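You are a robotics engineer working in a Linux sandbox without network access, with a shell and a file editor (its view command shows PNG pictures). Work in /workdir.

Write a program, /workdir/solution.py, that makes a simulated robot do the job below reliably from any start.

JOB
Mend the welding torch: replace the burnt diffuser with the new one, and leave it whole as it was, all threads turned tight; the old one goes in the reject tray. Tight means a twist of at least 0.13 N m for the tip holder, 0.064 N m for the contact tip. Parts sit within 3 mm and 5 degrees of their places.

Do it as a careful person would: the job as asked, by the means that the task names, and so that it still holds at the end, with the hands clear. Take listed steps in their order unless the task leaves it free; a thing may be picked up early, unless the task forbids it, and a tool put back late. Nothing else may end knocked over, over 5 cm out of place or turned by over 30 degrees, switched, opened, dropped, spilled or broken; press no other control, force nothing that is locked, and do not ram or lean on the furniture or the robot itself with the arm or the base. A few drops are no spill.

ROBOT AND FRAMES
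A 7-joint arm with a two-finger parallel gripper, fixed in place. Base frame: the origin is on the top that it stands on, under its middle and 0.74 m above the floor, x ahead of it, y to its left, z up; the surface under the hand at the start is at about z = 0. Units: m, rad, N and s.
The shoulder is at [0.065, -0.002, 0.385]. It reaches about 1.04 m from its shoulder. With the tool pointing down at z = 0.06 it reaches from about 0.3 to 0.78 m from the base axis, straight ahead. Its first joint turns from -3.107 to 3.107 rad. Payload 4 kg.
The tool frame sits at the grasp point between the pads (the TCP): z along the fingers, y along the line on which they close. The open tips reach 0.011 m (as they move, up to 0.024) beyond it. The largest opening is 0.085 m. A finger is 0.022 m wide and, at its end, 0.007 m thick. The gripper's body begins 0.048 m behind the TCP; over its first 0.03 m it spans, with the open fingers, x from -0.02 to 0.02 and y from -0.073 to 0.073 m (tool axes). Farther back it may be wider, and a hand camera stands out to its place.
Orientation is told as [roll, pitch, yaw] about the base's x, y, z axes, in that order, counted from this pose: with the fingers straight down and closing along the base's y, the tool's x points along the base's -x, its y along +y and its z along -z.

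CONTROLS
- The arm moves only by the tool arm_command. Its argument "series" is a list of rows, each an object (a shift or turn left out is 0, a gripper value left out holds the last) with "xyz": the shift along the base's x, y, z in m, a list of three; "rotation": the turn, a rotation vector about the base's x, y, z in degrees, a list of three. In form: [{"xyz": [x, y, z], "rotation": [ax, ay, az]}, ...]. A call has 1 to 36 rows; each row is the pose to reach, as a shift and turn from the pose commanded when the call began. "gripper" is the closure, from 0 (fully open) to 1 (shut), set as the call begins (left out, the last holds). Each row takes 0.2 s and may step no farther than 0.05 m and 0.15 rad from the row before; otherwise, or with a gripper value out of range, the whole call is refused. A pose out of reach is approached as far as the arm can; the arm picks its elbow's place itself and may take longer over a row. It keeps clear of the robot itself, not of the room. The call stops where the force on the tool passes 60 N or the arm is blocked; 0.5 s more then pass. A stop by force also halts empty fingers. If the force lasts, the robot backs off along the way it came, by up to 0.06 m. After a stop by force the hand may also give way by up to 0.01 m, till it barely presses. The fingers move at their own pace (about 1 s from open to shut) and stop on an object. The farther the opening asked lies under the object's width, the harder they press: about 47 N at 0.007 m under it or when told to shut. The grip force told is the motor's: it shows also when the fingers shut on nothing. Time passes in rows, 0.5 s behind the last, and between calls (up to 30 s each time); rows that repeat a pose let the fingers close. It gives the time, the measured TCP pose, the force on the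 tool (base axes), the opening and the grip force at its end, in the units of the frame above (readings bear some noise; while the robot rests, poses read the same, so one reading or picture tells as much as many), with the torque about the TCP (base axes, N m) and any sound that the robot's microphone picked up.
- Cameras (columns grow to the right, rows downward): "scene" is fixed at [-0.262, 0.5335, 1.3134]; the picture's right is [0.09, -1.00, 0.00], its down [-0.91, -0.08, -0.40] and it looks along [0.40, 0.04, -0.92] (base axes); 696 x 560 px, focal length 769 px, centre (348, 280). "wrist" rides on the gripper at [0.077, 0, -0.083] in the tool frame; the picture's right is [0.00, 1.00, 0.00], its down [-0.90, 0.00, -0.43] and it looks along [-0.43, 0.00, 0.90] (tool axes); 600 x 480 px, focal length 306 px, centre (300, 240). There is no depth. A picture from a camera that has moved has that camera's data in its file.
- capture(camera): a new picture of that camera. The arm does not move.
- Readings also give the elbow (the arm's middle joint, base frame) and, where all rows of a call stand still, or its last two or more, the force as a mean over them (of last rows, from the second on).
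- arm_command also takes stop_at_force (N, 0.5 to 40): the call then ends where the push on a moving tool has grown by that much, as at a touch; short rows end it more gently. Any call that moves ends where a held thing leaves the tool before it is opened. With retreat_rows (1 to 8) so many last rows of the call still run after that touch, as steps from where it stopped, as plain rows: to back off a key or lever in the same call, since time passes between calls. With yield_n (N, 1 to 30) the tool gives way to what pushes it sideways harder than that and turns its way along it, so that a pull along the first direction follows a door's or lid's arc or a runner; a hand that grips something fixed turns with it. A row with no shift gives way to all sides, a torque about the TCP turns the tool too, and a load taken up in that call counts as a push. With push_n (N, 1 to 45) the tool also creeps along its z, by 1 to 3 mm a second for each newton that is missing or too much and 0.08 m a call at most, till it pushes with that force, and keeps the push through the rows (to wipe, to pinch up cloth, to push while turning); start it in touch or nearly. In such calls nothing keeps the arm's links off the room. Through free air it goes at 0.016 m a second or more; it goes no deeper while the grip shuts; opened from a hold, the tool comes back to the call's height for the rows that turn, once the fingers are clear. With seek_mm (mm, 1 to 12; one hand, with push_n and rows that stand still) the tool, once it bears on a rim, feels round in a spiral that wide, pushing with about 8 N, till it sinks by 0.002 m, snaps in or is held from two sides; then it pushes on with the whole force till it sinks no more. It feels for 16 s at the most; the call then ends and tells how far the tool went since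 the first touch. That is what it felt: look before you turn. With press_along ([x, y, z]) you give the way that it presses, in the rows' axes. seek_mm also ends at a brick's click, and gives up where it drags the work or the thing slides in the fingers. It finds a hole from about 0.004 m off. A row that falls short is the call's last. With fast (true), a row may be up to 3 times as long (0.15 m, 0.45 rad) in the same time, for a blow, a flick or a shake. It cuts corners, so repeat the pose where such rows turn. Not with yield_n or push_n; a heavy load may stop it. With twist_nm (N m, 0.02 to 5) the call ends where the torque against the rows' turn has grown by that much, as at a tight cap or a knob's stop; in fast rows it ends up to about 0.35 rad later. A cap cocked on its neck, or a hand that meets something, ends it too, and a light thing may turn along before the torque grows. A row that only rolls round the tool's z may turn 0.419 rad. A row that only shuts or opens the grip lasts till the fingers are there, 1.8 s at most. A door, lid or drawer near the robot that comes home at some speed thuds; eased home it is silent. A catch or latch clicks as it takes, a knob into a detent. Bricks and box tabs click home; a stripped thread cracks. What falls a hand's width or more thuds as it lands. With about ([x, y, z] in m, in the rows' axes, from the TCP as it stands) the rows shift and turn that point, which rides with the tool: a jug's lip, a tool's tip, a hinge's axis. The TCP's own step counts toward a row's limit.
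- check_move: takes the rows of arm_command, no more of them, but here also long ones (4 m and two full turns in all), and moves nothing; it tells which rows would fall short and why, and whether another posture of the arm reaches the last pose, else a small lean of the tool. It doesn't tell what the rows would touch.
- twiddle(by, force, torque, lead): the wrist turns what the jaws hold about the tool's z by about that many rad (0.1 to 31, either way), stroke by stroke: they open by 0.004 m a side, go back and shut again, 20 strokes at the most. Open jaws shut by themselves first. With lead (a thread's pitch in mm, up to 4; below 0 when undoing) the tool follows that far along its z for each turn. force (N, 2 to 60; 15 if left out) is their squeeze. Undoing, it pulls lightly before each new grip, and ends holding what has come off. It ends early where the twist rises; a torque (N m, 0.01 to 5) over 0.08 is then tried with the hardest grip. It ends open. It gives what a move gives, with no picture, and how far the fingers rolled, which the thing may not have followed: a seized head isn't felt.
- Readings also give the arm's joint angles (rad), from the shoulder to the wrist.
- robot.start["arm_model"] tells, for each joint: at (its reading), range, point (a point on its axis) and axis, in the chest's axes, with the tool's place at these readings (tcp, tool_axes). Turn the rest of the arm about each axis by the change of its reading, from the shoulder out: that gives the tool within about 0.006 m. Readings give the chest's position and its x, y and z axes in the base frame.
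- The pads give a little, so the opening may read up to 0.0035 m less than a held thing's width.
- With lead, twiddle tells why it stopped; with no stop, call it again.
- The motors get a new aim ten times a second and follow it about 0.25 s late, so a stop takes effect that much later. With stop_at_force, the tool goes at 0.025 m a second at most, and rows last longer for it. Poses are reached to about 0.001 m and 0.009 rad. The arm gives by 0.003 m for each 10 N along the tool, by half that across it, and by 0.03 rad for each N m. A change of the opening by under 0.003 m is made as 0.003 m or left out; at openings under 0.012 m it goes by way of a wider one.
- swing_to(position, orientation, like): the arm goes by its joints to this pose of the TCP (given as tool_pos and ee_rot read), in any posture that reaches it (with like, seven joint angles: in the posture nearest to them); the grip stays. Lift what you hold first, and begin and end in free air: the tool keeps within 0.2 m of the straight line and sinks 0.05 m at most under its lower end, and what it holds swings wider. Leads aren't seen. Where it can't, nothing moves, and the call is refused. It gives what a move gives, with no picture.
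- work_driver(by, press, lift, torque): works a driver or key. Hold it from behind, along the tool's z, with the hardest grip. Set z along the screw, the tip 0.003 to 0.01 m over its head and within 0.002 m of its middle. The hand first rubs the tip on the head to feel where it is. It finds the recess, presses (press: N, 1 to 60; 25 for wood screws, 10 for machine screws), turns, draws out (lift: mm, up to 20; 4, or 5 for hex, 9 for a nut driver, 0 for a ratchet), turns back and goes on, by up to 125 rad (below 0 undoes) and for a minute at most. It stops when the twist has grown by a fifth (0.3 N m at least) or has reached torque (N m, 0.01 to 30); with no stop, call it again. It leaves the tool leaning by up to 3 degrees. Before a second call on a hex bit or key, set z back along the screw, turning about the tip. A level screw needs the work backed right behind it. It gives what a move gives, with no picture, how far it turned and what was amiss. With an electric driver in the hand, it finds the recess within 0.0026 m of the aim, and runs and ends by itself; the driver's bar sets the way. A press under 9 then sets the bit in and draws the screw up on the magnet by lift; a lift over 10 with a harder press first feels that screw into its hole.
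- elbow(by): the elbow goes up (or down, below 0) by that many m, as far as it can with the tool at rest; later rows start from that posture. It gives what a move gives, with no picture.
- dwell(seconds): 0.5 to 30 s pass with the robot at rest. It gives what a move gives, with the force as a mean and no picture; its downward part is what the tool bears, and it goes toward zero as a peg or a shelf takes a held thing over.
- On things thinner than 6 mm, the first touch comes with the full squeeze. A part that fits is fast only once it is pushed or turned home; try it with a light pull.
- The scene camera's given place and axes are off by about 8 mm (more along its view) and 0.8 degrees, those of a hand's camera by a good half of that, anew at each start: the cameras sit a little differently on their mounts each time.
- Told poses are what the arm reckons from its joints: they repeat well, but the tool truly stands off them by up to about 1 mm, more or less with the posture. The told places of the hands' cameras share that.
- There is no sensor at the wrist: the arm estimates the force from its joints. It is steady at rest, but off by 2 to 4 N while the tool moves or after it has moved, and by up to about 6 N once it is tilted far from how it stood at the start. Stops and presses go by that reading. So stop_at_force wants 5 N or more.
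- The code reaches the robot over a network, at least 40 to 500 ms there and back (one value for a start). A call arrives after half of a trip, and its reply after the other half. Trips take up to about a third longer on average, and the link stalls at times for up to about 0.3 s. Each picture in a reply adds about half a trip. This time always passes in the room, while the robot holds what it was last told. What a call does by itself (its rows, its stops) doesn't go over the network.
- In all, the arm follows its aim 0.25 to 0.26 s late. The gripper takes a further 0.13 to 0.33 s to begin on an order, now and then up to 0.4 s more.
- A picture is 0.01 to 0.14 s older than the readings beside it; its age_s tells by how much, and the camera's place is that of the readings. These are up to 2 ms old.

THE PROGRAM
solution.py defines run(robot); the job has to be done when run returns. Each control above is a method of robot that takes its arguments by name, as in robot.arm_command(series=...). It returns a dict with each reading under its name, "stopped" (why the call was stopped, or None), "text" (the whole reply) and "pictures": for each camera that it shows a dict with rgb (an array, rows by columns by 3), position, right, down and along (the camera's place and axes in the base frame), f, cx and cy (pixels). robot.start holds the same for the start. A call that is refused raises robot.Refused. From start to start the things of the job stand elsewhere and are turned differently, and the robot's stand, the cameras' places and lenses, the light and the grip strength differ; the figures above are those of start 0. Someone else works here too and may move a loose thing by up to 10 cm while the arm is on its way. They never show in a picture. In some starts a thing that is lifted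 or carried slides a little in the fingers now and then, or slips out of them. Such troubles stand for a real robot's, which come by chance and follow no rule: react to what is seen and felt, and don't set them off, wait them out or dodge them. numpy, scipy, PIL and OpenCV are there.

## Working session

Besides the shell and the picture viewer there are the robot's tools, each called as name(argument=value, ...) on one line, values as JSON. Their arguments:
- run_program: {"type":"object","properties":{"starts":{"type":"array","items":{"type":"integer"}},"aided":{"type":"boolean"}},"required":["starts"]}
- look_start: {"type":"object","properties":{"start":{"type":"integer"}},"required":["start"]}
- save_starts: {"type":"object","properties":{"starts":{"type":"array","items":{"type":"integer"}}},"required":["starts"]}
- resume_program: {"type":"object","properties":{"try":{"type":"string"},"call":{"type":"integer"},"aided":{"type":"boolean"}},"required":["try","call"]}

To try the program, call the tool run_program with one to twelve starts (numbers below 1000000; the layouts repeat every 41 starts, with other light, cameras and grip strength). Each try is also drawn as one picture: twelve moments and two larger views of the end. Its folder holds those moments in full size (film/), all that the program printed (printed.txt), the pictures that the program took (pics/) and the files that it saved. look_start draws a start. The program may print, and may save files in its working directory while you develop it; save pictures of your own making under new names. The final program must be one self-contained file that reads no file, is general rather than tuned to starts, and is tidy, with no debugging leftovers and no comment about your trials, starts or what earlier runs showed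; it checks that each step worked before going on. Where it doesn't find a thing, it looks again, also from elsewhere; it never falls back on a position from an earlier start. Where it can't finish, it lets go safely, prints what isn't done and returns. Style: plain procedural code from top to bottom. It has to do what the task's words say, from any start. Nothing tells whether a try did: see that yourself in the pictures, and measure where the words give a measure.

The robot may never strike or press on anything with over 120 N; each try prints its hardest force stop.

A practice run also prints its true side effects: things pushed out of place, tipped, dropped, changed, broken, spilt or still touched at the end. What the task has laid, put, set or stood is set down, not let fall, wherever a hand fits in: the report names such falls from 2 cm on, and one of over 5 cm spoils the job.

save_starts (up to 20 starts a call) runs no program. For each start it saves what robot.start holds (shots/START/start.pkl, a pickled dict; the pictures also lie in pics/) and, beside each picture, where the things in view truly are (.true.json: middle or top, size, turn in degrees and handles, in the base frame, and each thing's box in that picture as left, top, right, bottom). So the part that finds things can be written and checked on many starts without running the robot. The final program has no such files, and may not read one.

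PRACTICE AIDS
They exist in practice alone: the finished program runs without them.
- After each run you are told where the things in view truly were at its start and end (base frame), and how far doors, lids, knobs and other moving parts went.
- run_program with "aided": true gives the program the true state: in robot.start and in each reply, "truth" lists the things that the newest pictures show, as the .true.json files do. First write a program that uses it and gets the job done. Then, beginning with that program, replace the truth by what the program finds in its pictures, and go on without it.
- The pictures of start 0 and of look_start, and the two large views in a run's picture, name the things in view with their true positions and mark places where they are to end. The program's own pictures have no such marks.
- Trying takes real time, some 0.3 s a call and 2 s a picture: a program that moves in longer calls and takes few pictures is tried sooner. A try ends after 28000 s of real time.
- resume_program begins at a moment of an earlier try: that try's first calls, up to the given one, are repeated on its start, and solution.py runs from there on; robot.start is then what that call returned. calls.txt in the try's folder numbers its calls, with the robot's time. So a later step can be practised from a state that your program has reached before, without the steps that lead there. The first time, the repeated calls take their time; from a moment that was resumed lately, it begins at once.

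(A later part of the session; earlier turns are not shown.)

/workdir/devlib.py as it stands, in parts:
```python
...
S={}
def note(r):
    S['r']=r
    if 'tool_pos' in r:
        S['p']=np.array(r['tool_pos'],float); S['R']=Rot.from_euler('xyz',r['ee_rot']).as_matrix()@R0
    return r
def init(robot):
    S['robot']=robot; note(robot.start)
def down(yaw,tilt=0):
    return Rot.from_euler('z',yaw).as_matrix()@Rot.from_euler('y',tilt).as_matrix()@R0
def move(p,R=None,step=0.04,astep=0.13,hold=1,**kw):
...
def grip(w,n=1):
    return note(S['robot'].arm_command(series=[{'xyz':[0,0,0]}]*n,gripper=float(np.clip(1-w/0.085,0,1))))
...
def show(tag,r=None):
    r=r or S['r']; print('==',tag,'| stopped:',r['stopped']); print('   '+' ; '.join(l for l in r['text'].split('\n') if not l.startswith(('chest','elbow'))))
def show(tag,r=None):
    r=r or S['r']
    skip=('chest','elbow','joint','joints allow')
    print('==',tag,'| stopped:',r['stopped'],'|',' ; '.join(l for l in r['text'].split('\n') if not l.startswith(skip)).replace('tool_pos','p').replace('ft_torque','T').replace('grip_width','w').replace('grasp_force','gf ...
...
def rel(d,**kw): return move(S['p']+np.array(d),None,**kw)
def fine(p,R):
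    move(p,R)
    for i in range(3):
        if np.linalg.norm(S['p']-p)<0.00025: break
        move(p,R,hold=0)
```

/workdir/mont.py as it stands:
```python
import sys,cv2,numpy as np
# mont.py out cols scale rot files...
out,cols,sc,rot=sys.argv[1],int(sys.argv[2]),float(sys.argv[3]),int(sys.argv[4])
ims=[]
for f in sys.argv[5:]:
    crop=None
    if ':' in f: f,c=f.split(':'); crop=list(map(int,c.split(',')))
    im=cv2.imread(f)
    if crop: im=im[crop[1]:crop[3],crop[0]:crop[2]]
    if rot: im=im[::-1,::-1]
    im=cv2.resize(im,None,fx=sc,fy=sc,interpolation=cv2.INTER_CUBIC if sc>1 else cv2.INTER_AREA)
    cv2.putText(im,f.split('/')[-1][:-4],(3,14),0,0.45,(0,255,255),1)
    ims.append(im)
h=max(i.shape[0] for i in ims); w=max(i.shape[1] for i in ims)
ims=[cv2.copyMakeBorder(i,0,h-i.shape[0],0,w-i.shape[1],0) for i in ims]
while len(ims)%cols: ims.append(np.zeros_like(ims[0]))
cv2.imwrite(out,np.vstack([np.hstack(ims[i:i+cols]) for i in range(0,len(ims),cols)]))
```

```bash
cd /workdir; grep '==' runs/006_start8/printed.txt | cut -c1-230; ls runs/006_start8/pics | grep png | tr '\n' ' '; P=runs/006_start8/pics; python3 mont.py v/a.png 4 1.3 0 $(ls $P/*wrist.png | tail -n +3 | sed 's/$/:130,130,470,480/')
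```

```text
== above | stopped: None | t: 7.9 ; p: [0.5199, 0.1191, 0.2099] ; ee_rot: [-0.007, 0.0, -1.569] ; force: [-1.0, -2.0, -1.0] ; T: [0.35, -0.03, 0.17] ; w: 0.0851 ; gf: 0.1
== pre | stopped: None | t: 9.8 ; p: [0.5199, 0.1194, 0.2107] ; ee_rot: [-0.007, 0.0, -1.569] ; force: [-1.6, 0.0, -0.1] ; mean force: [-1.47, -0.35, -0.27] ; T: [0.15, -0.18, 0.07] ; w: 0.0451 ; gf: 0.1
== at | stopped: None | t: 14.0 ; p: [0.5202, 0.1199, 0.1602] ; ee_rot: [0.004, 0.006, -1.579] ; force: [-1.5, 1.4, -0.2] ; T: [-0.03, -0.12, 0.06] ; w: 0.0451 ; gf: 0.0
== grip | stopped: None | t: 16.4 ; p: [0.5204, 0.1199, 0.1603] ; ee_rot: [0.004, 0.006, -1.578] ; force: [-1.5, 1.5, -1.2] ; mean force: [-1.2, 1.45, -0.96] ; T: [-0.06, -0.22, -0.01] ; w: 0.028 ; gf: 35.9
== pull | stopped: None | t: 18.1 ; p: [0.5204, 0.1199, 0.1603] ; ee_rot: [0.004, 0.006, -1.578] ; force: [-0.4, 1.8, -6.7] ; mean force: [-0.31, 1.76, -6.08] ; T: [-0.04, -0.24, -0.02] ; w: 0.028 ; gf: 36.3
== pull | stopped: None | t: 19.4 ; p: [0.5202, 0.1195, 0.1644] ; ee_rot: [0.004, 0.006, -1.578] ; force: [-1.8, 1.4, -3.2] ; mean force: [-1.44, 1.26, -4.79] ; T: [-0.08, -0.07, 0.02] ; w: 0.028 ; gf: 35.7 ; heard: pop
== pull | stopped: None | t: 20.8 ; p: [0.5201, 0.1195, 0.1655] ; ee_rot: [0.004, 0.006, -1.578] ; force: [-2.1, 1.8, -2.5] ; mean force: [-1.97, 1.85, -2.48] ; T: [-0.17, -0.11, 0.08] ; w: 0.028 ; gf: 36.3
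== pull | stopped: None | t: 22.1 ; p: [0.52, 0.1195, 0.1679] ; ee_rot: [0.004, 0.006, -1.578] ; force: [-1.7, 0.2, -3.2] ; mean force: [-1.28, 0.35, -3.14] ; T: [0.1, -0.09, 0.01] ; w: 0.028 ; gf: 36.5
== pull | stopped: None | t: 23.4 ; p: [0.5197, 0.1196, 0.1694] ; ee_rot: [0.004, 0.006, -1.578] ; force: [-2.0, 2.0, -2.0] ; mean force: [-1.89, 1.91, -2.15] ; T: [-0.28, -0.2, -0.06] ; w: 0.028 ; gf: 36.4
== pull | stopped: None | t: 24.8 ; p: [0.52, 0.1196, 0.1717] ; ee_rot: [0.004, 0.006, -1.578] ; force: [-2.0, 0.6, -2.9] ; mean force: [-1.8, 0.48, -2.89] ; T: [0.01, -0.29, 0.09] ; w: 0.028 ; gf: 36.5
== pull | stopped: None | t: 26.1 ; p: [0.52, 0.1195, 0.174] ; ee_rot: [0.004, 0.006, -1.578] ; force: [-0.9, 0.3, -2.4] ; mean force: [-0.76, 0.27, -2.32] ; T: [0.09, -0.06, 0.04] ; w: 0.028 ; gf: 36.2
== pull | stopped: None | t: 27.5 ; p: [0.5199, 0.1198, 0.1764] ; ee_rot: [0.004, 0.006, -1.578] ; force: [-1.2, 1.5, -2.0] ; mean force: [-0.82, 1.25, -1.78] ; T: [-0.13, -0.06, -0.02] ; w: 0.028 ; gf: 37.0
== up | stopped: None | t: 30.8 ; p: [0.5201, 0.1193, 0.2695] ; ee_rot: [0.002, -0.004, -1.569] ; force: [-1.1, 1.1, -2.5] ; T: [-0.04, -0.02, 0.01] ; w: 0.028 ; gf: 36.1
== down | stopped: stopped in row 13: the force on the tool changed by as much as was asked; the commanded pose now lies on the row's line, as far along as the tool got | t: 39.2 ; p: [0.5209, 0.2702, 0.0703] ; ee_rot: [-0.005, 0.
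== open | stopped: None | t: 41.1 ; p: [0.5209, 0.2703, 0.0703] ; ee_rot: [-0.005, 0.002, -1.578] ; force: [-0.7, 1.5, -1.1] ; mean force: [-0.63, 1.55, -0.92] ; T: [-0.04, -0.02, 0.11] ; w: 0.0605 ; gf: 0.0
== side | stopped: None | t: 52.2 ; p: [0.5197, 0.1498, 0.1501] ; ee_rot: [0.005, -0.805, -1.571] ; force: [-1.0, 1.8, -0.8] ; T: [-0.1, -0.09, 0.29] ; w: 0.0605 ; gf: 0.1
000_scene.png 000_wrist.png 007_wrist.png 014_wrist.png 017_wrist.png 028_wrist.png 030_wrist.png 033_wrist.png 035_wrist.png 038_wrist.png 040_wrist.png 042_wrist.png 045_wrist.png 047_wrist.png 051_wrist.png 053_wrist.png 
```

View /workdir/v/a.png

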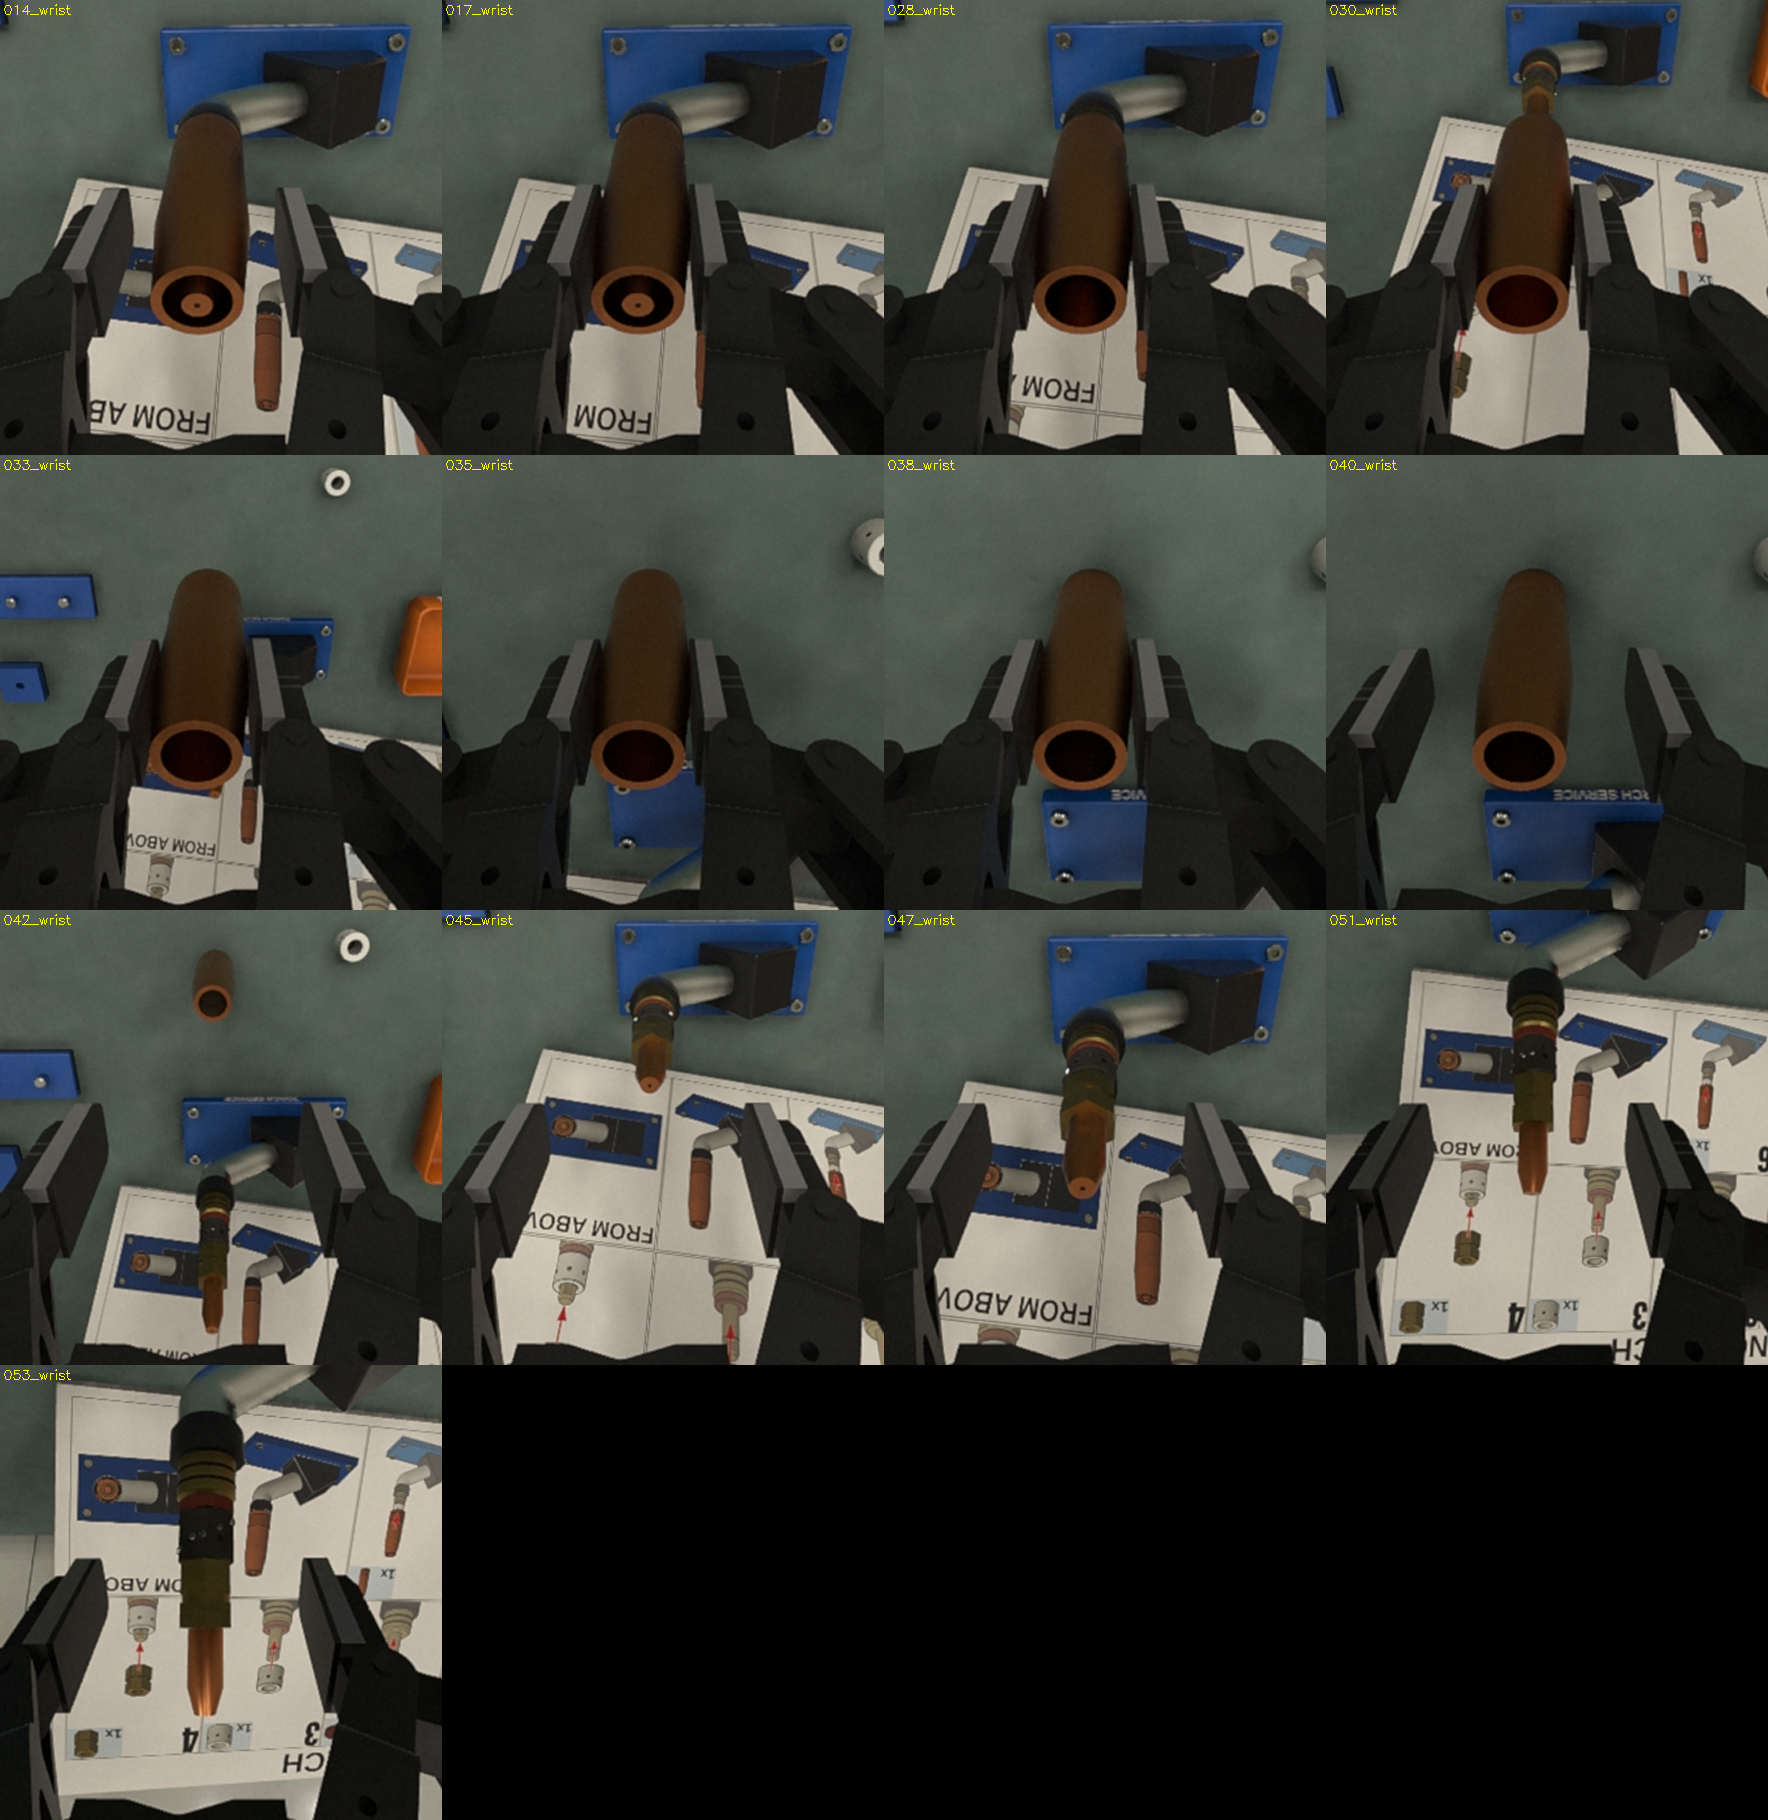

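```bash
cd /workdir; tail -12 runs/006_start8/calls.txt; cat >> devlib.py <<'E'
def truth(names=None):
    r=S['robot'].capture(camera='wrist')
    t=r['truth']; t=t['things'] if isinstance(t,dict) else t
    print('     '+' | '.join(f"{x['name'].replace('diffuser','d').replace('torch ','').replace('contact ','').replace('insulating ','')} {x.get('centre')} y{x['yaw']:.0f} t{x.get('tilt')}" for x in t if x['name'] not in ('scrap','torch leaflet','reject tray','peg block','tip block')))
    return {x['name']:x for x in t}
E
cat > main.py <<'E'
def run(robot):
    init(robot)
    T=np.array([0.52,0.12,0]); Y=-np.pi/2
    Z=lambda z:T+[0,0,z]
    grip(0.035)
    fine(Z(0.157),down(Y)); show('at'); truth()
    grip(0.012); show('grip'); truth()
    for i in range(8):
        r=note(robot.twiddle(by=-3.14,force=30,lead=-1.0)); show('tw'); truth()
        if r['grip_width']<0.021: break
    print(r)
    move(Z(0.22),down(Y),step=0.005,stop_at_force=10); show('up'); truth()
E
cat devlib.py main.py > solution.py
```

```text
33 41.3 s capture
34 43.2 s arm_command
35 43.4 s capture
36 45.3 s arm_command
37 45.6 s capture
38 47.0 s arm_command
39 47.3 s capture
40 48.6 s arm_command
41 50.5 s arm_command
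42 50.8 s capture
43 52.2 s arm_command
44 52.5 s capture
```

resume_program(try="runs/006_start8", call=37, aided=true)

```text
start 8: the program ran to its end; ended at 259 s after 26 calls; force stops 0; side effects: none; picture: runs/007_start8/film.png
truly, at the start (base frame, m): new diffuser middle [0.619, 0.288, 0.009], turned -97.0 degrees; contact tip middle [0.52, 0.12, 0.161], turned -180.0 degrees; torch nozzle middle [0.52, 0.12, 0.133], turned 180.0 degrees; scrap top [0.77, 0.13, 0.004], turned 180.0 degrees; peg block middle [0.35, 0.18, 0.01], turned 180.0 degrees; tip block middle [0.31, 0.08, 0.007], turned 180.0 degrees
truly, at the end (base frame, m): insulating ring middle [0.52, 0.12, 0.109], turned -180.0 degrees; new diffuser middle [0.619, 0.288, 0.009], turned -97.0 degrees; tip holder middle [0.52, 0.12, 0.145], turned -179.0 degrees; contact tip middle [0.52, 0.12, 0.166], turned -179.0 degrees; torch nozzle middle [0.52, 0.27, 0.043], turned -180.0 degrees; burnt diffuser middle [0.52, 0.12, 0.12], turned -180.0 degrees; scrap top [0.77, 0.13, 0.004], turned 180.0 degrees; torch leaflet middle [0.613, -0.08, 0.133], turned 169.0 degrees; peg block middle [0.35, 0.18, 0.01], turned 180.0 degrees; tip block middle [0.31, 0.08, 0.007], turned 180.0 degrees; reject tray middle [0.77, 0.13, 0.015], turned 180.0 degrees
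49]\nchest axes: [[1.0, 0.0, 0.0], [0.0, 1.0, 0.0], [0.0, 0.0, 1.0]]\nfingers rolled: -3.142\nstrokes: 3', 't': 254.7, 'tool_pos': [0.52, 0.1212, 0.1634], 'ee_rot': [0.021, -0.042, -1.553], 'force': [-1.8, 0.9, 0.4], 'mean force': [-1.84, 0.75, 0.46], 'ft_torque': [-0.06, -0.23, 0.05], 'grip_width': 0.0264, 'grasp_force': 0.1, 'joint angles': [0.061, 0.723, -0.347, 1.731, 0.405, 0.752, 0.962], 'elbow': [0.3372, 0.0109, 0.7021], 'chest position': [0.0002, 0.0001, 0.3849], 'chest axes': [[1.0, 0.0, 0.0], [0.0, 1.0, 0.0], [0.0, 0.0, 1.0]], 'fingers rolled': -3.142, 'strokes': 3, 'truth': [{'name': 'insulating ring', 'centre': [0.52, 0.12, 0.109], 'size': [0.02, 0.02, 0.005], 'yaw': -180.0, 'tilt': 0, 'foot_top_z': [0.106, 0.111]}, {'name': 'new diffuser', 'centre': [0.619, 0.288, 0.009], 'size': [0.02, 0.02, 0.018], 'yaw': -97.0, 'tilt': 0, 'foot_top_z': [0.0, 0.018]}, {'name': 'tip holder', 'centre': [0.52, 0.12, 0.145], 'size': [0.017, 0.02, 0.022], 'yaw': -179.0, 'tilt': 0, 'foot_top_z': [0.134, 0.156]}, {'name': 'contact tip', 'centre': [0.52, 0.12, 0.166], 'size': [0.012, 0.012, 0.033], 'yaw': -179.0, 'tilt': 0, 'foot_top_z': [0.149, 0.182]}, {'name': 'torch nozzle', 'centre': [0.52, 0.27, 0.043], 'size': [0.028, 0.028, 0.086], 'yaw': -180.0, 'tilt': 0, 'foot_top_z': [0.0, 0.086]}, {'name': 'burnt diffuser', 'centre': [0.52, 0.12, 0.12], 'size': [0.02, 0.02, 0.018], 'yaw': -180.0, 'tilt': 0, 'foot_top_z': [0.111, 0.129]}, {'name': 'scrap', 'top': [0.77, 0.13, 0.004], 'size': [0.124, 0.094], 'yaw': 180.0}, {'name': 'torch leaflet', 'centre': [0.613, -0.08, 0.133], 'size': [0.42, 0.193, 0.265], 'yaw': 169.0, 'tilt': 0, 'foot_top_z': [0.0, 0.265]}, {'name': 'peg block', 'centre': [0.35, 0.18, 0.01], 'size': [0.1, 0.044, 0.02], 'yaw': 180.0, 'tilt': 0, 'foot_top_z': [0.0,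 0.02]}, {'name': 'tip block', 'centre': [0.31, 0.08, 0.007], 'size': [0.044, 0.044, 0.014], 'yaw': 180.0, 'tilt': 0, 'foot_top_z': [0.0, 0.014]}, {'name': 'reject tray', 'centre': [0.77, 0.13, 0.015], 'size': [0.13, 0.1, 0.03], 'yaw': 180.0, 'tilt': 0, 'foot_top_z': [0.0, 0.03]}], 'pictures': {}}
== up | stopped: None | t: 258.5 ; p: [0.5204, 0.12, 0.2204] ; ee_rot: [0.003, -0.003, -1.571] ; force: [-2.2, -0.8, -2.0] ; T: [0.17, -0.26, -0.05] ; w: 0.0264 ; gf: 0.1
     ring [0.52, 0.12, 0.109] y-180 t0 | new d [0.619, 0.288, 0.009] y-97 t0 | tip holder [0.52, 0.12, 0.145] y-179 t0 | tip [0.52, 0.12, 0.166] y-179 t0 | nozzle [0.52, 0.27, 0.043] y-180 t0 | burnt d [0.52, 0.12, 0.12] y-180 t0
```

```bash
cd /workdir; grep -v '^{' runs/007_start8/printed.txt | sed 's/ring \[[^|]*| new d[^|]*|//; s/| nozzle.*//; s/mean force[^;]*;//' | cut -c1-330
```

```text
== at | stopped: None | t: 51.5 ; p: [0.5198, 0.1192, 0.1577] ; ee_rot: [-0.002, -0.003, -1.576] ; force: [-1.6, 1.4, -1.1] ; T: [-0.17, -0.03, 0.14] ; w: 0.0352 ; gf: 0.1
      tip holder [0.52, 0.12, 0.14] y-180 t0 | tip [0.52, 0.12, 0.161] y-180 t0 
== grip | stopped: None | t: 53.9 ; p: [0.5203, 0.1191, 0.1576] ; ee_rot: [0.0, -0.003, -1.576] ; force: [-0.6, 0.9, -0.3] ;  T: [-0.05, 0.1, 0.15] ; w: 0.0173 ; gf: 27.0
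      tip holder [0.52, 0.12, 0.14] y180 t0 | tip [0.52, 0.12, 0.161] y180 t0 
== tw | stopped: None | t: 78.4 ; p: [0.5205, 0.1205, 0.1579] ; ee_rot: [-0.003, -0.007, -1.573] ; force: [-1.5, 1.2, 0.8] ;  T: [-0.06, -0.16, -0.04] ; w: 0.0264 ; gf: 0.0 ; fingers rolled: -3.142 ; strokes: 3
      tip holder [0.52, 0.12, 0.141] y0 t0 | tip [0.52, 0.12, 0.161] y0 t0 
== tw | stopped: None | t: 103.7 ; p: [0.5203, 0.1203, 0.1586] ; ee_rot: [0.003, -0.012, -1.568] ; force: [-1.1, 0.9, 0.4] ;  T: [0.02, -0.11, 0.05] ; w: 0.0264 ; gf: 0.0 ; fingers rolled: -3.142 ; strokes: 3
      tip holder [0.52, 0.12, 0.141] y-180 t0 | tip [0.52, 0.12, 0.162] y-180 t0 
== tw | stopped: None | t: 128.8 ; p: [0.5201, 0.1201, 0.1598] ; ee_rot: [0.01, -0.02, -1.565] ; force: [-2.7, -0.6, -1.7] ;  T: [0.17, -0.23, 0.0] ; w: 0.0259 ; gf: 0.1 ; fingers rolled: -3.142 ; strokes: 3
      tip holder [0.52, 0.12, 0.142] y0 t0 | tip [0.52, 0.12, 0.162] y0 t0 
== tw | stopped: None | t: 154.0 ; p: [0.5199, 0.121, 0.1607] ; ee_rot: [0.014, -0.021, -1.562] ; force: [-1.8, 0.3, -1.0] ;  T: [0.04, -0.15, 0.12] ; w: 0.0264 ; gf: 0.0 ; fingers rolled: -3.142 ; strokes: 3
      tip holder [0.52, 0.12, 0.142] y-179 t0 | tip [0.52, 0.12, 0.163] y-179 t0 
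== tw | stopped: None | t: 179.4 ; p: [0.5198, 0.1207, 0.1612] ; ee_rot: [0.021, -0.026, -1.566] ; force: [-1.9, 0.1, -0.2] ;  T: [0.06, -0.17, 0.06] ; w: 0.0264 ; gf: 0.1 ; fingers rolled: -3.142 ; strokes: 3
      tip holder [0.52, 0.12, 0.143] y1 t0 | tip [0.52, 0.12, 0.164] y1 t0 
== tw | stopped: None | t: 204.8 ; p: [0.5199, 0.1213, 0.1616] ; ee_rot: [0.023, -0.031, -1.56] ; force: [-1.6, 1.5, -3.0] ;  T: [-0.19, 0.04, -0.04] ; w: 0.0264 ; gf: 0.0 ; fingers rolled: -3.142 ; strokes: 3
      tip holder [0.52, 0.12, 0.144] y-180 t0 | tip [0.52, 0.12, 0.164] y-180 t0 
== tw | stopped: None | t: 229.9 ; p: [0.5199, 0.1209, 0.1625] ; ee_rot: [0.021, -0.037, -1.562] ; force: [-1.2, 1.1, -1.4] ;  T: [-0.09, -0.09, -0.01] ; w: 0.0264 ; gf: 0.0 ; fingers rolled: -3.142 ; strokes: 3
      tip holder [0.52, 0.12, 0.144] y1 t0 | tip [0.52, 0.12, 0.165] y1 t0 
== tw | stopped: None | t: 254.7 ; p: [0.52, 0.1212, 0.1634] ; ee_rot: [0.021, -0.042, -1.553] ; force: [-1.8, 0.9, 0.4] ;  T: [-0.06, -0.23, 0.05] ; w: 0.0264 ; gf: 0.1 ; fingers rolled: -3.142 ; strokes: 3
      tip holder [0.52, 0.12, 0.145] y-179 t0 | tip [0.52, 0.12, 0.166] y-179 t0 
== up | stopped: None | t: 258.5 ; p: [0.5204, 0.12, 0.2204] ; ee_rot: [0.003, -0.003, -1.571] ; force: [-2.2, -0.8, -2.0] ; T: [0.17, -0.26, -0.05] ; w: 0.0264 ; gf: 0.1
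      tip holder [0.52, 0.12, 0.145] y-179 t0 | tip [0.52, 0.12, 0.166] y-179 t0 
```

```bash
cd /workdir; tail -4 runs/007_start8/calls.txt; cat >> devlib.py <<'E'
def show(tag,r=None):
    r=r or S['r']
    skip=('chest','elbow','joint','joints allow','force:' if 'mean force' in r else 'zzz')
    print('==',tag,'|',r['stopped'] or '','|',' ; '.join(l for l in r['text'].split('\n') if not l.startswith(skip)).replace('tool_pos','p').replace('ft_torque','T').replace('grip_width','w').replace('grasp_force','gf').replace('mean force','F').replace('ee_rot','r').replace(', ',','))
def truth(names=None):
    r=S['robot'].capture(camera='wrist')
    t=r['truth']; t=t['things'] if isinstance(t,dict) else t
    print('     '+' | '.join(f"{x['name']} {x.get('centre')} y{x['yaw']:.0f} t{x.get('tilt')}" for x in t if x['name'] in (names or S.get('names'))))
    return {x['name']:x for x in t}
E
cat > main.py <<'E'
def run(robot):
    init(robot)
    S['names']=['tip holder','contact tip']
    T=np.array([0.52,0.12,0]); Y=-np.pi/2
    Z=lambda z:T+[0,0,z]
    grip(0.035)
    fine(Z(0.162),down(Y)); show('at'); truth()
    for i in range(8):
        r=note(robot.twiddle(by=-3.14,force=30,lead=-1.25)); show('tw'); truth()
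        if r['grip_width']<0.021: break
        move(Z(S['p'][2]),down(Y))
    move(Z(0.22),down(Y),step=0.005,stop_at_force=10); show('up'); truth()
    move(Z(0.22)+[0,0.09,0],down(Y)); truth()
    move(Z(0.05)+[0,0.09,0],down(Y)); truth()
    rel([0,0,-0.04],step=0.002,stop_at_force=6); show('down'); truth()
    grip(0.04); show('open'); truth()
    S['names']+=['burnt diffuser','insulating ring']
    move(Z(0.20)+[0,0.09,0],down(Y)); truth()
    move(Z(0.20),down(Y)); truth()
    move(Z(0.16),down(Y)); truth()
    fine(Z(0.139),down(Y)); truth()
    grip(0.015); show('grip'); truth()
    for i in range(4):
        note(robot.arm_command(series=[{'xyz':[0,0,0.002]}]*3)); show('pull')
    truth()
    move(Z(0.19),down(Y),step=0.005,stop_at_force=10); show('up'); truth()
    move(Z(0.18)+[0,0.05,0],down(Y,-0.6)); truth()
    move(Z(0.15)+[0,0.03,0],down(Y,-0.8)); truth(); show('side')
E
cat devlib.py main.py > solution.py
```

```text
60 254.7 s twiddle
61 254.9 s capture
62 258.5 s arm_command
63 258.8 s capture
```

resume_program(try="runs/007_start8", call=63, aided=true)

```text
start 8: the program ran to its end; ended at 420 s after 54 calls; force stops 0; side effects: tn burnt is still touched; picture: runs/008_start8/film.png
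truly, at the start (base frame, m): new diffuser middle [0.619, 0.288, 0.009], turned -97.0 degrees; contact tip middle [0.52, 0.12, 0.161], turned -180.0 degrees; torch nozzle middle [0.52, 0.12, 0.133], turned 180.0 degrees; scrap top [0.77, 0.13, 0.004], turned 180.0 degrees; peg block middle [0.35, 0.18, 0.01], turned 180.0 degrees; tip block middle [0.31, 0.08, 0.007], turned 180.0 degrees
truly, at the end (base frame, m): insulating ring middle [0.519, 0.12, 0.109], turned -180.0 degrees; new diffuser middle [0.619, 0.288, 0.009], turned -97.0 degrees; tip holder middle [0.52, 0.21, 0.011], turned 179.0 degrees; contact tip middle [0.52, 0.21, 0.032], turned 179.0 degrees; torch nozzle middle [0.52, 0.27, 0.043], turned -180.0 degrees; burnt diffuser middle [0.519, 0.137, 0.136], turned -180.0 degrees; scrap top [0.77, 0.13, 0.004], turned 180.0 degrees; peg block middle [0.35, 0.18, 0.01], turned 180.0 degrees; torch leaflet middle [0.613, -0.08, 0.133], turned 169.0 degrees; tip block middle [0.31, 0.08, 0.007], turned 180.0 degrees; reject tray middle [0.77, 0.13, 0.015], turned 180.0 degrees
32] y179 t0 | burnt diffuser [0.52, 0.12, 0.12] y-180 t0
     insulating ring [0.52, 0.12, 0.109] y-180 t0 | tip holder [0.52, 0.21, 0.011] y179 t0 | contact tip [0.52, 0.21, 0.032] y179 t0 | burnt diffuser [0.52, 0.12, 0.12] y-180 t0
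     insulating ring [0.52, 0.12, 0.109] y-180 t0 | tip holder [0.52, 0.21, 0.011] y179 t0 | contact tip [0.52, 0.21, 0.032] y179 t0 | burnt diffuser [0.52, 0.12, 0.12] y-180 t0
     insulating ring [0.52, 0.12, 0.109] y-180 t0 | tip holder [0.52, 0.21, 0.011] y179 t0 | contact tip [0.52, 0.21, 0.032] y179 t0 | burnt diffuser [0.52, 0.12, 0.12] y-180 t0
== grip |  | t: 406.3 ; p: [0.5201,0.1199,0.1393] ; r: [-0.002,0.0,-1.576] ; F: [-1.57,0.76,-1.09] ; T: [0.08,-0.16,0.03] ; w: 0.02 ; gf: 26.3
     insulating ring [0.519, 0.12, 0.109] y-180 t0 | tip holder [0.52, 0.21, 0.011] y179 t0 | contact tip [0.52, 0.21, 0.032] y179 t0 | burnt diffuser [0.52, 0.12, 0.12] y-180 t0
== pull |  | t: 408.1 ; p: [0.5198,0.1199,0.1416] ; r: [-0.002,0.0,-1.576] ; F: [-1.14,1.19,-0.28] ; T: [-0.14,-0.06,-0.01] ; w: 0.02 ; gf: 26.7
== pull |  | t: 409.5 ; p: [0.52,0.12,0.1434] ; r: [-0.002,0.0,-1.576] ; F: [-1.21,1.02,-1.92] ; T: [-0.13,0.03,0.04] ; w: 0.02 ; gf: 26.5
== pull |  | t: 410.8 ; p: [0.5197,0.1197,0.1454] ; r: [-0.002,0.0,-1.576] ; F: [-1.82,0.31,-1.71] ; T: [0.12,-0.19,-0.08] ; w: 0.02 ; gf: 27.0
== pull |  | t: 412.1 ; p: [0.5196,0.1197,0.1471] ; r: [-0.002,0.0,-1.576] ; F: [-1.52,0.32,-1.29] ; T: [0.11,-0.1,-0.05] ; w: 0.02 ; gf: 27.6
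     insulating ring [0.519, 0.12, 0.109] y-180 t0 | tip holder [0.52, 0.21, 0.011] y179 t0 | contact tip [0.52, 0.21, 0.032] y179 t0 | burnt diffuser [0.519, 0.12, 0.128] y-180 t0
== up |  | t: 415.3 ; p: [0.5201,0.1209,0.1906] ; r: [-0.002,0.0,-1.569] ; force: [-2.2,1.4,-2.3] ; T: [-0.06,-0.21,-0.04] ; w: 0.02 ; gf: 27.0
     insulating ring [0.519, 0.12, 0.109] y-180 t0 | tip holder [0.52, 0.21, 0.011] y179 t0 | contact tip [0.52, 0.21, 0.032] y179 t0 | burnt diffuser [0.52, 0.121, 0.171] y-179 t0
     insulating ring [0.519, 0.12, 0.109] y-180 t0 | tip holder [0.52, 0.21, 0.011] y179 t0 | contact tip [0.52, 0.21, 0.032] y179 t0 | burnt diffuser [0.52, 0.158, 0.164] y-180 t35
     insulating ring [0.519, 0.12, 0.109] y-180 t0 | tip holder [0.52, 0.21, 0.011] y179 t0 | contact tip [0.52, 0.21, 0.032] y179 t0 | burnt diffuser [0.519, 0.137, 0.136] y-180 t47
== side |  | t: 419.3 ; p: [0.5192,0.1518,0.1498] ; r: [-0.002,-0.799,-1.569] ; force: [-1.5,3.7,0.6] ; T: [0.04,-0.1,0.35] ; w: 0.02 ; gf: 26.6
```

```bash
cd /workdir; head -24 runs/008_start8/printed.txt | cut -c1-330;  P=runs/008_start8/pics; python3 mont.py v/a.png 6 1.2 0 $(ls $P/*wrist.png | tail -n 16 | sed 's/$/:170,130,430,420/')
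```

```text
== at |  | t: 264.5 ; p: [0.5202,0.1204,0.1615] ; r: [0.0,-0.003,-1.571] ; force: [-2.8,1.4,-0.1] ; T: [-0.05,-0.32,-0.04] ; w: 0.0352 ; gf: 0.0
     tip holder [0.52, 0.12, 0.145] y-179 t0 | contact tip [0.52, 0.12, 0.166] y-179 t0
== tw |  | t: 289.4 ; p: [0.5203,0.1207,0.1623] ; r: [0.0,-0.003,-1.573] ; F: [-1.03,0.37,-0.88] ; T: [0.03,-0.03,0.03] ; w: 0.0264 ; gf: 0.0 ; fingers rolled: -3.142 ; strokes: 3
     tip holder [0.52, 0.12, 0.146] y0 t0 | contact tip [0.52, 0.12, 0.166] y0 t0
== tw |  | t: 315.5 ; p: [0.5202,0.1201,0.1627] ; r: [0.0,-0.005,-1.569] ; F: [-2.51,1.71,-0.51] ; T: [-0.13,-0.21,0.01] ; w: 0.0264 ; gf: 0.0 ; fingers rolled: -3.142 ; strokes: 3
     tip holder [0.52, 0.12, 0.146] y180 t0 | contact tip [0.52, 0.12, 0.167] y180 t0
== tw |  | t: 341.6 ; p: [0.5204,0.1205,0.1633] ; r: [0.0,0.002,-1.569] ; F: [-1.39,0.5,-0.73] ; T: [-0.03,-0.09,0.07] ; w: 0.0264 ; gf: 0.2 ; fingers rolled: -3.142 ; strokes: 3
     tip holder [0.52, 0.12, 0.147] y0 t0 | contact tip [0.52, 0.12, 0.167] y0 t0
== tw |  | t: 367.6 ; p: [0.5202,0.1213,0.1635] ; r: [0.002,0.003,-1.574] ; F: [-2.38,1.36,-0.12] ; T: [-0.05,-0.26,-0.03] ; w: 0.0259 ; gf: 0.1 ; fingers rolled: -3.142 ; strokes: 3
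     tip holder [0.52, 0.12, 0.147] y180 t0 | contact tip [0.52, 0.12, 0.168] y180 t0
== tw | it has come off its thread and is still held | t: 378.3 ; p: [0.5208,0.1211,0.169] ; r: [0.005,-0.002,0.702] ; force: [-2.1,-0.2,-1.2] ; T: [0.14,-0.17,-0.01] ; w: 0.0168 ; gf: 46.7 ; fingers rolled: -2.269 ; strokes: 2 ; stopped: it has come off its thread and is still held
     tip holder [0.52, 0.12, 0.152] y-50 t0 | contact tip [0.52, 0.12, 0.173] y-50 t0
== up |  | t: 383.2 ; p: [0.5203,0.1193,0.2203] ; r: [0.003,0.0,-1.569] ; force: [-1.9,0.3,-2.8] ; T: [0.1,-0.24,0.1] ; w: 0.0168 ; gf: 47.2
     tip holder [0.52, 0.119, 0.204] y180 t0 | contact tip [0.52, 0.119, 0.224] y180 t0
     tip holder [0.519, 0.21, 0.203] y180 t0 | contact tip [0.519, 0.21, 0.224] y180 t0
     tip holder [0.52, 0.209, 0.034] y179 t0 | contact tip [0.52, 0.209, 0.055] y179 t0
== down | stopped in row 15: the force on the tool changed by as much as was asked; the commanded pose now lies on the row's line, as far along as the tool got | t: 391.7 ; p: [0.5202,0.2101,0.0276] ; r: [-0.005,0.004,-1.576] ; force: [-2.0,1.3,-0.1] ; T: [-0.01,0.0,0.11] ; w: 0.0168 ; gf: 46.9 ; stopped in row 15: the force on 
     tip holder [0.52, 0.21, 0.011] y179 t0 | contact tip [0.52, 0.21, 0.032] y179 t0
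== open |  | t: 393.6 ; p: [0.5202,0.21,0.0275] ; r: [-0.005,0.004,-1.576] ; F: [-1.6,1.33,-0.41] ; T: [-0.06,0.03,0.1] ; w: 0.0403 ; gf: 0.0
     tip holder [0.52, 0.21, 0.011] y179 t0 | contact tip [0.52, 0.21, 0.032] y179 t0
     insulating ring [0.52, 0.12, 0.109] y-180 t0 | tip holder [0.52, 0.21, 0.011] y179 t0 | contact tip [0.52, 0.21, 0.032] y179 t0 | burnt diffuser [0.52, 0.12, 0.12] y-180 t0
     insulating ring [0.52, 0.12, 0.109] y-180 t0 | tip holder [0.52, 0.21, 0.011] y179 t0 | contact tip [0.52, 0.21, 0.032] y179 t0 | burnt diffuser [0.52, 0.12, 0.12] y-180 t0
     insulating ring [0.52, 0.12, 0.109] y-180 t0 | tip holder [0.52, 0.21, 0.011] y179 t0 | contact tip [0.52, 0.21, 0.032] y179 t0 | burnt diffuser [0.52, 0.12, 0.12] y-180 t0
     insulating ring [0.52, 0.12, 0.109] y-180 t0 | tip holder [0.52, 0.21, 0.011] y179 t0 | contact tip [0.52, 0.21, 0.032] y179 t0 | burnt diffuser [0.52, 0.12, 0.12] y-180 t0
```

View /workdir/v/a.png

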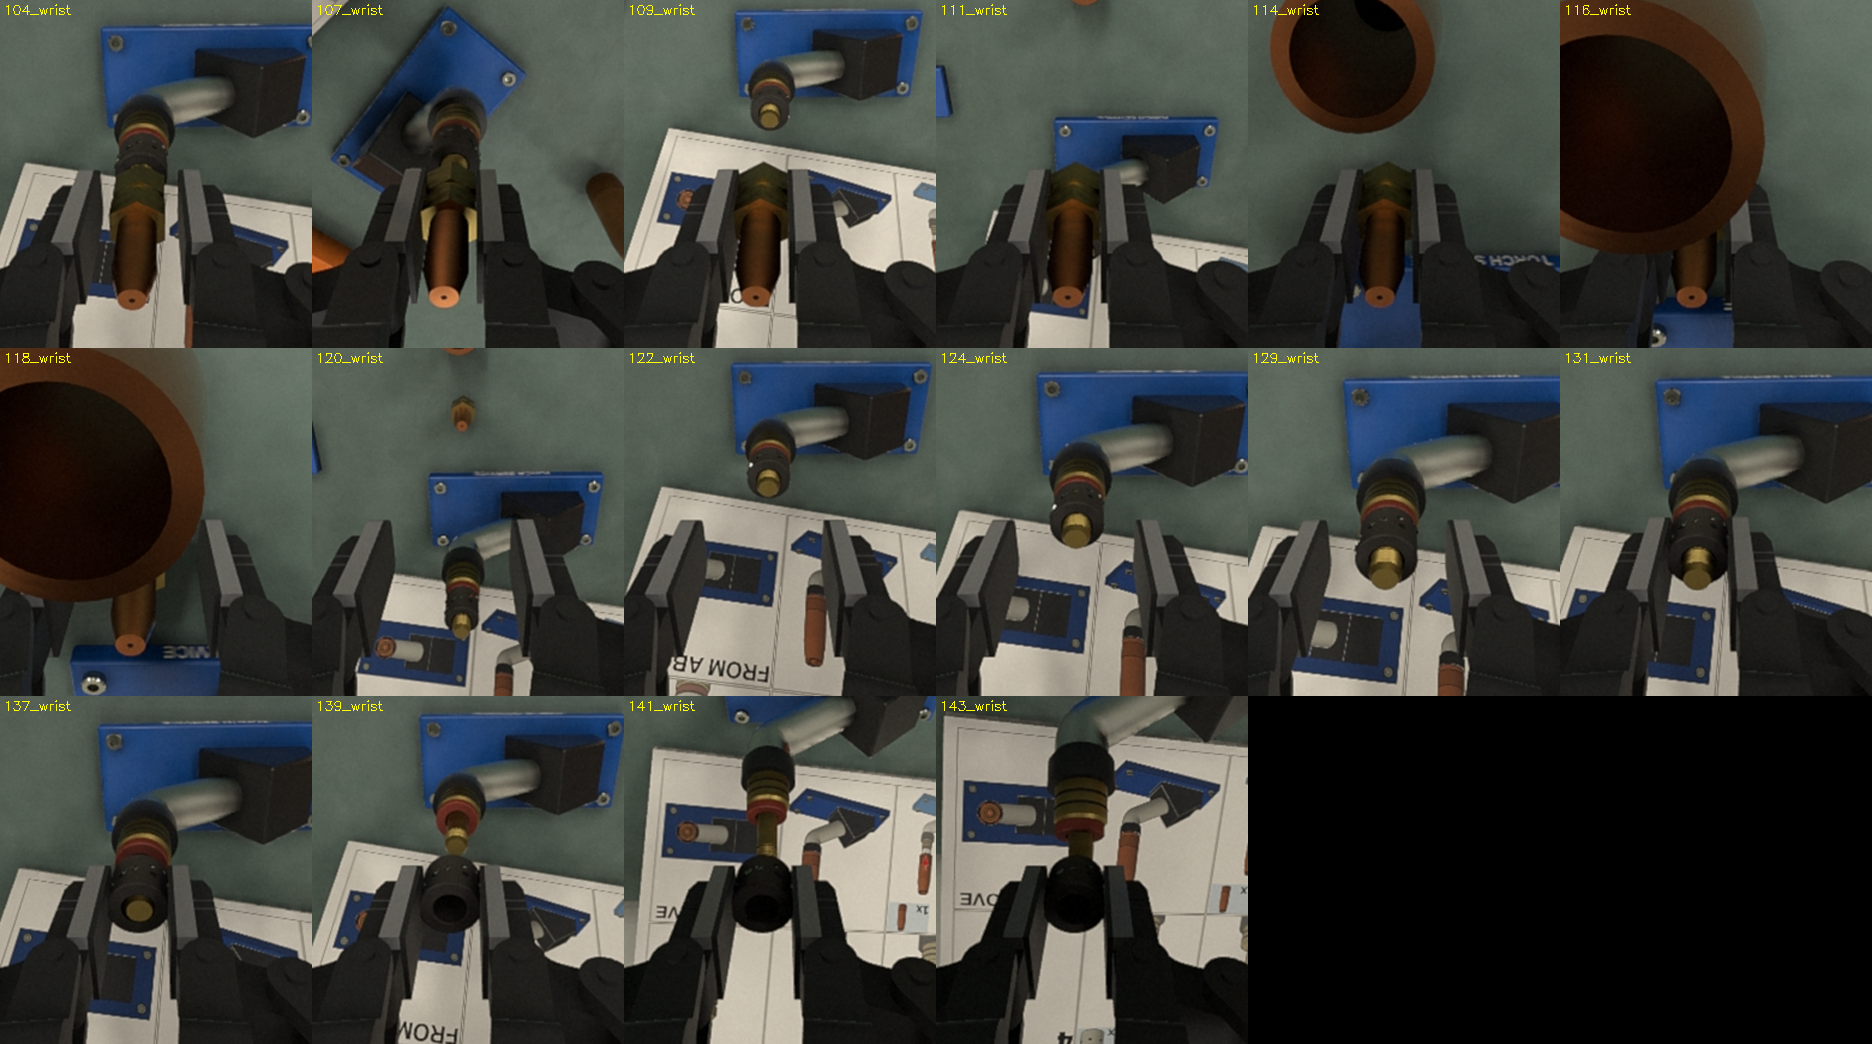

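```bash
cd /workdir; tail -7 runs/008_start8/calls.txt; cat > main.py <<'E'
def run(robot):
    init(robot)
    S['names']=['burnt diffuser']
    T=np.array([0.52,0.12,0]); Y=-np.pi/2
    Z=lambda z:T+[0,0,z]
    move([0.74,0.13,0.19],down(Y)); 
    move([0.74,0.13,0.045],down(Y)); show('tray'); truth()
    rel([0,0,-0.02],step=0.002,stop_at_force=6); show('down'); truth()
    grip(0.035); truth()
    move([0.74,0.13,0.15],down(Y)); truth()
    S['names']=['new diffuser','insulating ring']
    move([0.619,0.288,0.15],down(Y)); truth()
    move([0.619,0.288,0.06],down(Y)); truth()
    fine(np.array([0.619,0.288,0.028]),down(Y)); truth()
    grip(0.013); show('grip'); truth()
    move([0.619,0.288,0.2],down(Y)); truth()
    move(Z(0.2),down(Y)); truth()
    fine(Z(0.170),down(Y)); show('over'); truth()
    rel([0,0,-0.036],step=0.002,stop_at_force=6); show('down'); truth()
    grip(0.035); truth()
    move(Z(0.2),down(Y)); truth()
    S['names']=['tip holder','contact tip','new diffuser']
    Y2=-np.pi/2-np.pi/3
    move([0.52,0.21,0.2],down(Y2))
    fine(np.array([0.52,0.21,0.028]),down(Y2)); truth()
    grip(0.008); show('grip'); truth()
    move([0.52,0.21,0.2],down(Y2)); truth()
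    move(Z(0.2),down(Y)); truth()
    fine(Z(0.170),down(Y)); show('over'); truth()
    rel([0,0,-0.012],step=0.001,stop_at_force=6); show('down'); truth()
    for i in range(9):
        r=note(robot.twiddle(by=6.28,force=30,lead=1.25,torque=0.2)); show('tw'); truth()
        if r['stopped']: break
        move(Z(S['p'][2]),down(Y))
E
cat devlib.py main.py > solution.py
```

```text
111 412.4 s capture
112 415.3 s arm_command
113 415.5 s capture
114 417.6 s arm_command
115 417.8 s capture
116 419.3 s arm_command
117 419.6 s capture
```

resume_program(try="runs/008_start8", call=113, aided=true)

```text
start 8: the program ran to its end; ended at 668 s after 74 calls; force stops 0; side effects: none; picture: runs/009_start8/film.png
truly, at the start (base frame, m): new diffuser middle [0.619, 0.288, 0.009], turned -97.0 degrees; contact tip middle [0.52, 0.12, 0.161], turned -180.0 degrees; torch nozzle middle [0.52, 0.12, 0.133], turned 180.0 degrees; scrap top [0.77, 0.13, 0.004], turned 180.0 degrees; peg block middle [0.35, 0.18, 0.01], turned 180.0 degrees; tip block middle [0.31, 0.08, 0.007], turned 180.0 degrees
truly, at the end (base frame, m): insulating ring middle [0.52, 0.12, 0.108], turned 180.0 degrees; new diffuser middle [0.52, 0.121, 0.12], turned -98.0 degrees; tip holder middle [0.52, 0.12, 0.14], turned -131.0 degrees; contact tip middle [0.52, 0.12, 0.161], turned -131.0 degrees; torch nozzle middle [0.52, 0.27, 0.043], turned -180.0 degrees; burnt diffuser middle [0.739, 0.13, 0.013], turned -180.0 degrees; scrap top [0.769, 0.13, 0.004], turned 180.0 degrees; torch leaflet middle [0.613, -0.08, 0.133], turned 169.0 degrees; peg block middle [0.35, 0.18, 0.01], turned 180.0 degrees; tip block middle [0.31, 0.08, 0.007], turned 180.0 degrees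; reject tray middle [0.769, 0.13, 0.015], turned 180.0 degrees
ch as was asked; the commanded pose now lies on the row's line,as far along as the tool got
     new diffuser [0.52, 0.121, 0.12] y-97 t0 | tip holder [0.52, 0.12, 0.147] y-120 t0 | contact tip [0.52, 0.12, 0.168] y-120 t0
== tw |  | t: 500.4 ; p: [0.5205,0.1198,0.1638] ; r: [0.003,0.002,1.573] ; F: [-1.28,1.36,0.34] ; T: [-0.08,0.01,0.03] ; w: 0.0264 ; gf: 0.1 ; fingers rolled: 6.283 ; strokes: 3
     new diffuser [0.52, 0.121, 0.12] y-97 t0 | tip holder [0.52, 0.12, 0.146] y-120 t0 | contact tip [0.52, 0.12, 0.167] y-120 t0
== tw |  | t: 530.1 ; p: [0.5204,0.1202,0.162] ; r: [0.002,-0.007,1.576] ; F: [-1.89,1.18,0.4] ; T: [-0.06,-0.26,0.11] ; w: 0.0259 ; gf: 0.1 ; fingers rolled: 6.283 ; strokes: 3
     new diffuser [0.52, 0.121, 0.12] y-97 t0 | tip holder [0.52, 0.12, 0.145] y-120 t0 | contact tip [0.52, 0.12, 0.166] y-120 t0
== tw |  | t: 560.1 ; p: [0.5203,0.1206,0.1618] ; r: [-0.007,-0.003,1.576] ; F: [-2.03,1.97,-1.12] ; T: [-0.24,-0.24,0.05] ; w: 0.0259 ; gf: 0.0 ; fingers rolled: 6.283 ; strokes: 3
     new diffuser [0.52, 0.121, 0.12] y-97 t0 | tip holder [0.52, 0.12, 0.144] y-119 t0 | contact tip [0.52, 0.12, 0.164] y-119 t0
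== tw |  | t: 589.7 ; p: [0.5207,0.1206,0.1614] ; r: [0.005,0.002,1.571] ; F: [-1.06,1.29,-0.68] ; T: [-0.05,-0.03,0.05] ; w: 0.0259 ; gf: 0.1 ; fingers rolled: 6.283 ; strokes: 3
     new diffuser [0.52, 0.121, 0.12] y-97 t0 | tip holder [0.52, 0.12, 0.142] y-120 t0 | contact tip [0.52, 0.12, 0.163] y-120 t0
== tw |  | t: 619.1 ; p: [0.5205,0.1197,0.1607] ; r: [0.004,-0.002,1.578] ; F: [-2.76,0.1,-1.12] ; T: [0.12,-0.45,0.0] ; w: 0.0259 ; gf: 0.2 ; fingers rolled: 6.283 ; strokes: 3
     new diffuser [0.52, 0.121, 0.12] y-97 t0 | tip holder [0.52, 0.12, 0.141] y-120 t0 | contact tip [0.52, 0.12, 0.162] y-120 t0
== tw |  | t: 649.1 ; p: [0.5204,0.1207,0.1601] ; r: [0.0,-0.005,1.576] ; F: [-1.63,1.0,-0.96] ; T: [0.14,-0.18,0.12] ; w: 0.0259 ; gf: 0.1 ; fingers rolled: 6.283 ; strokes: 3
     new diffuser [0.52, 0.121, 0.12] y-98 t0 | tip holder [0.52, 0.12, 0.14] y-120 t0 | contact tip [0.52, 0.12, 0.161] y-120 t0
== tw | the twist at the wrist rose to the torque asked for | t: 667.9 ; p: [0.52,0.1196,0.1595] ; r: [-0.002,0.0,-1.753] ; F: [-0.3,-0.01,-1.5] ; T: [0.18,0.14,0.02] ; w: 0.0259 ; gf: 0.0 ; fingers rolled: 0.035 ; strokes: 2 ; stopped: the twist at the wrist rose to the torque asked for
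     new diffuser [0.52, 0.121, 0.12] y-98 t0 | tip holder [0.52, 0.12, 0.14] y-131 t0 | contact tip [0.52, 0.12, 0.161] y-131 t0
```

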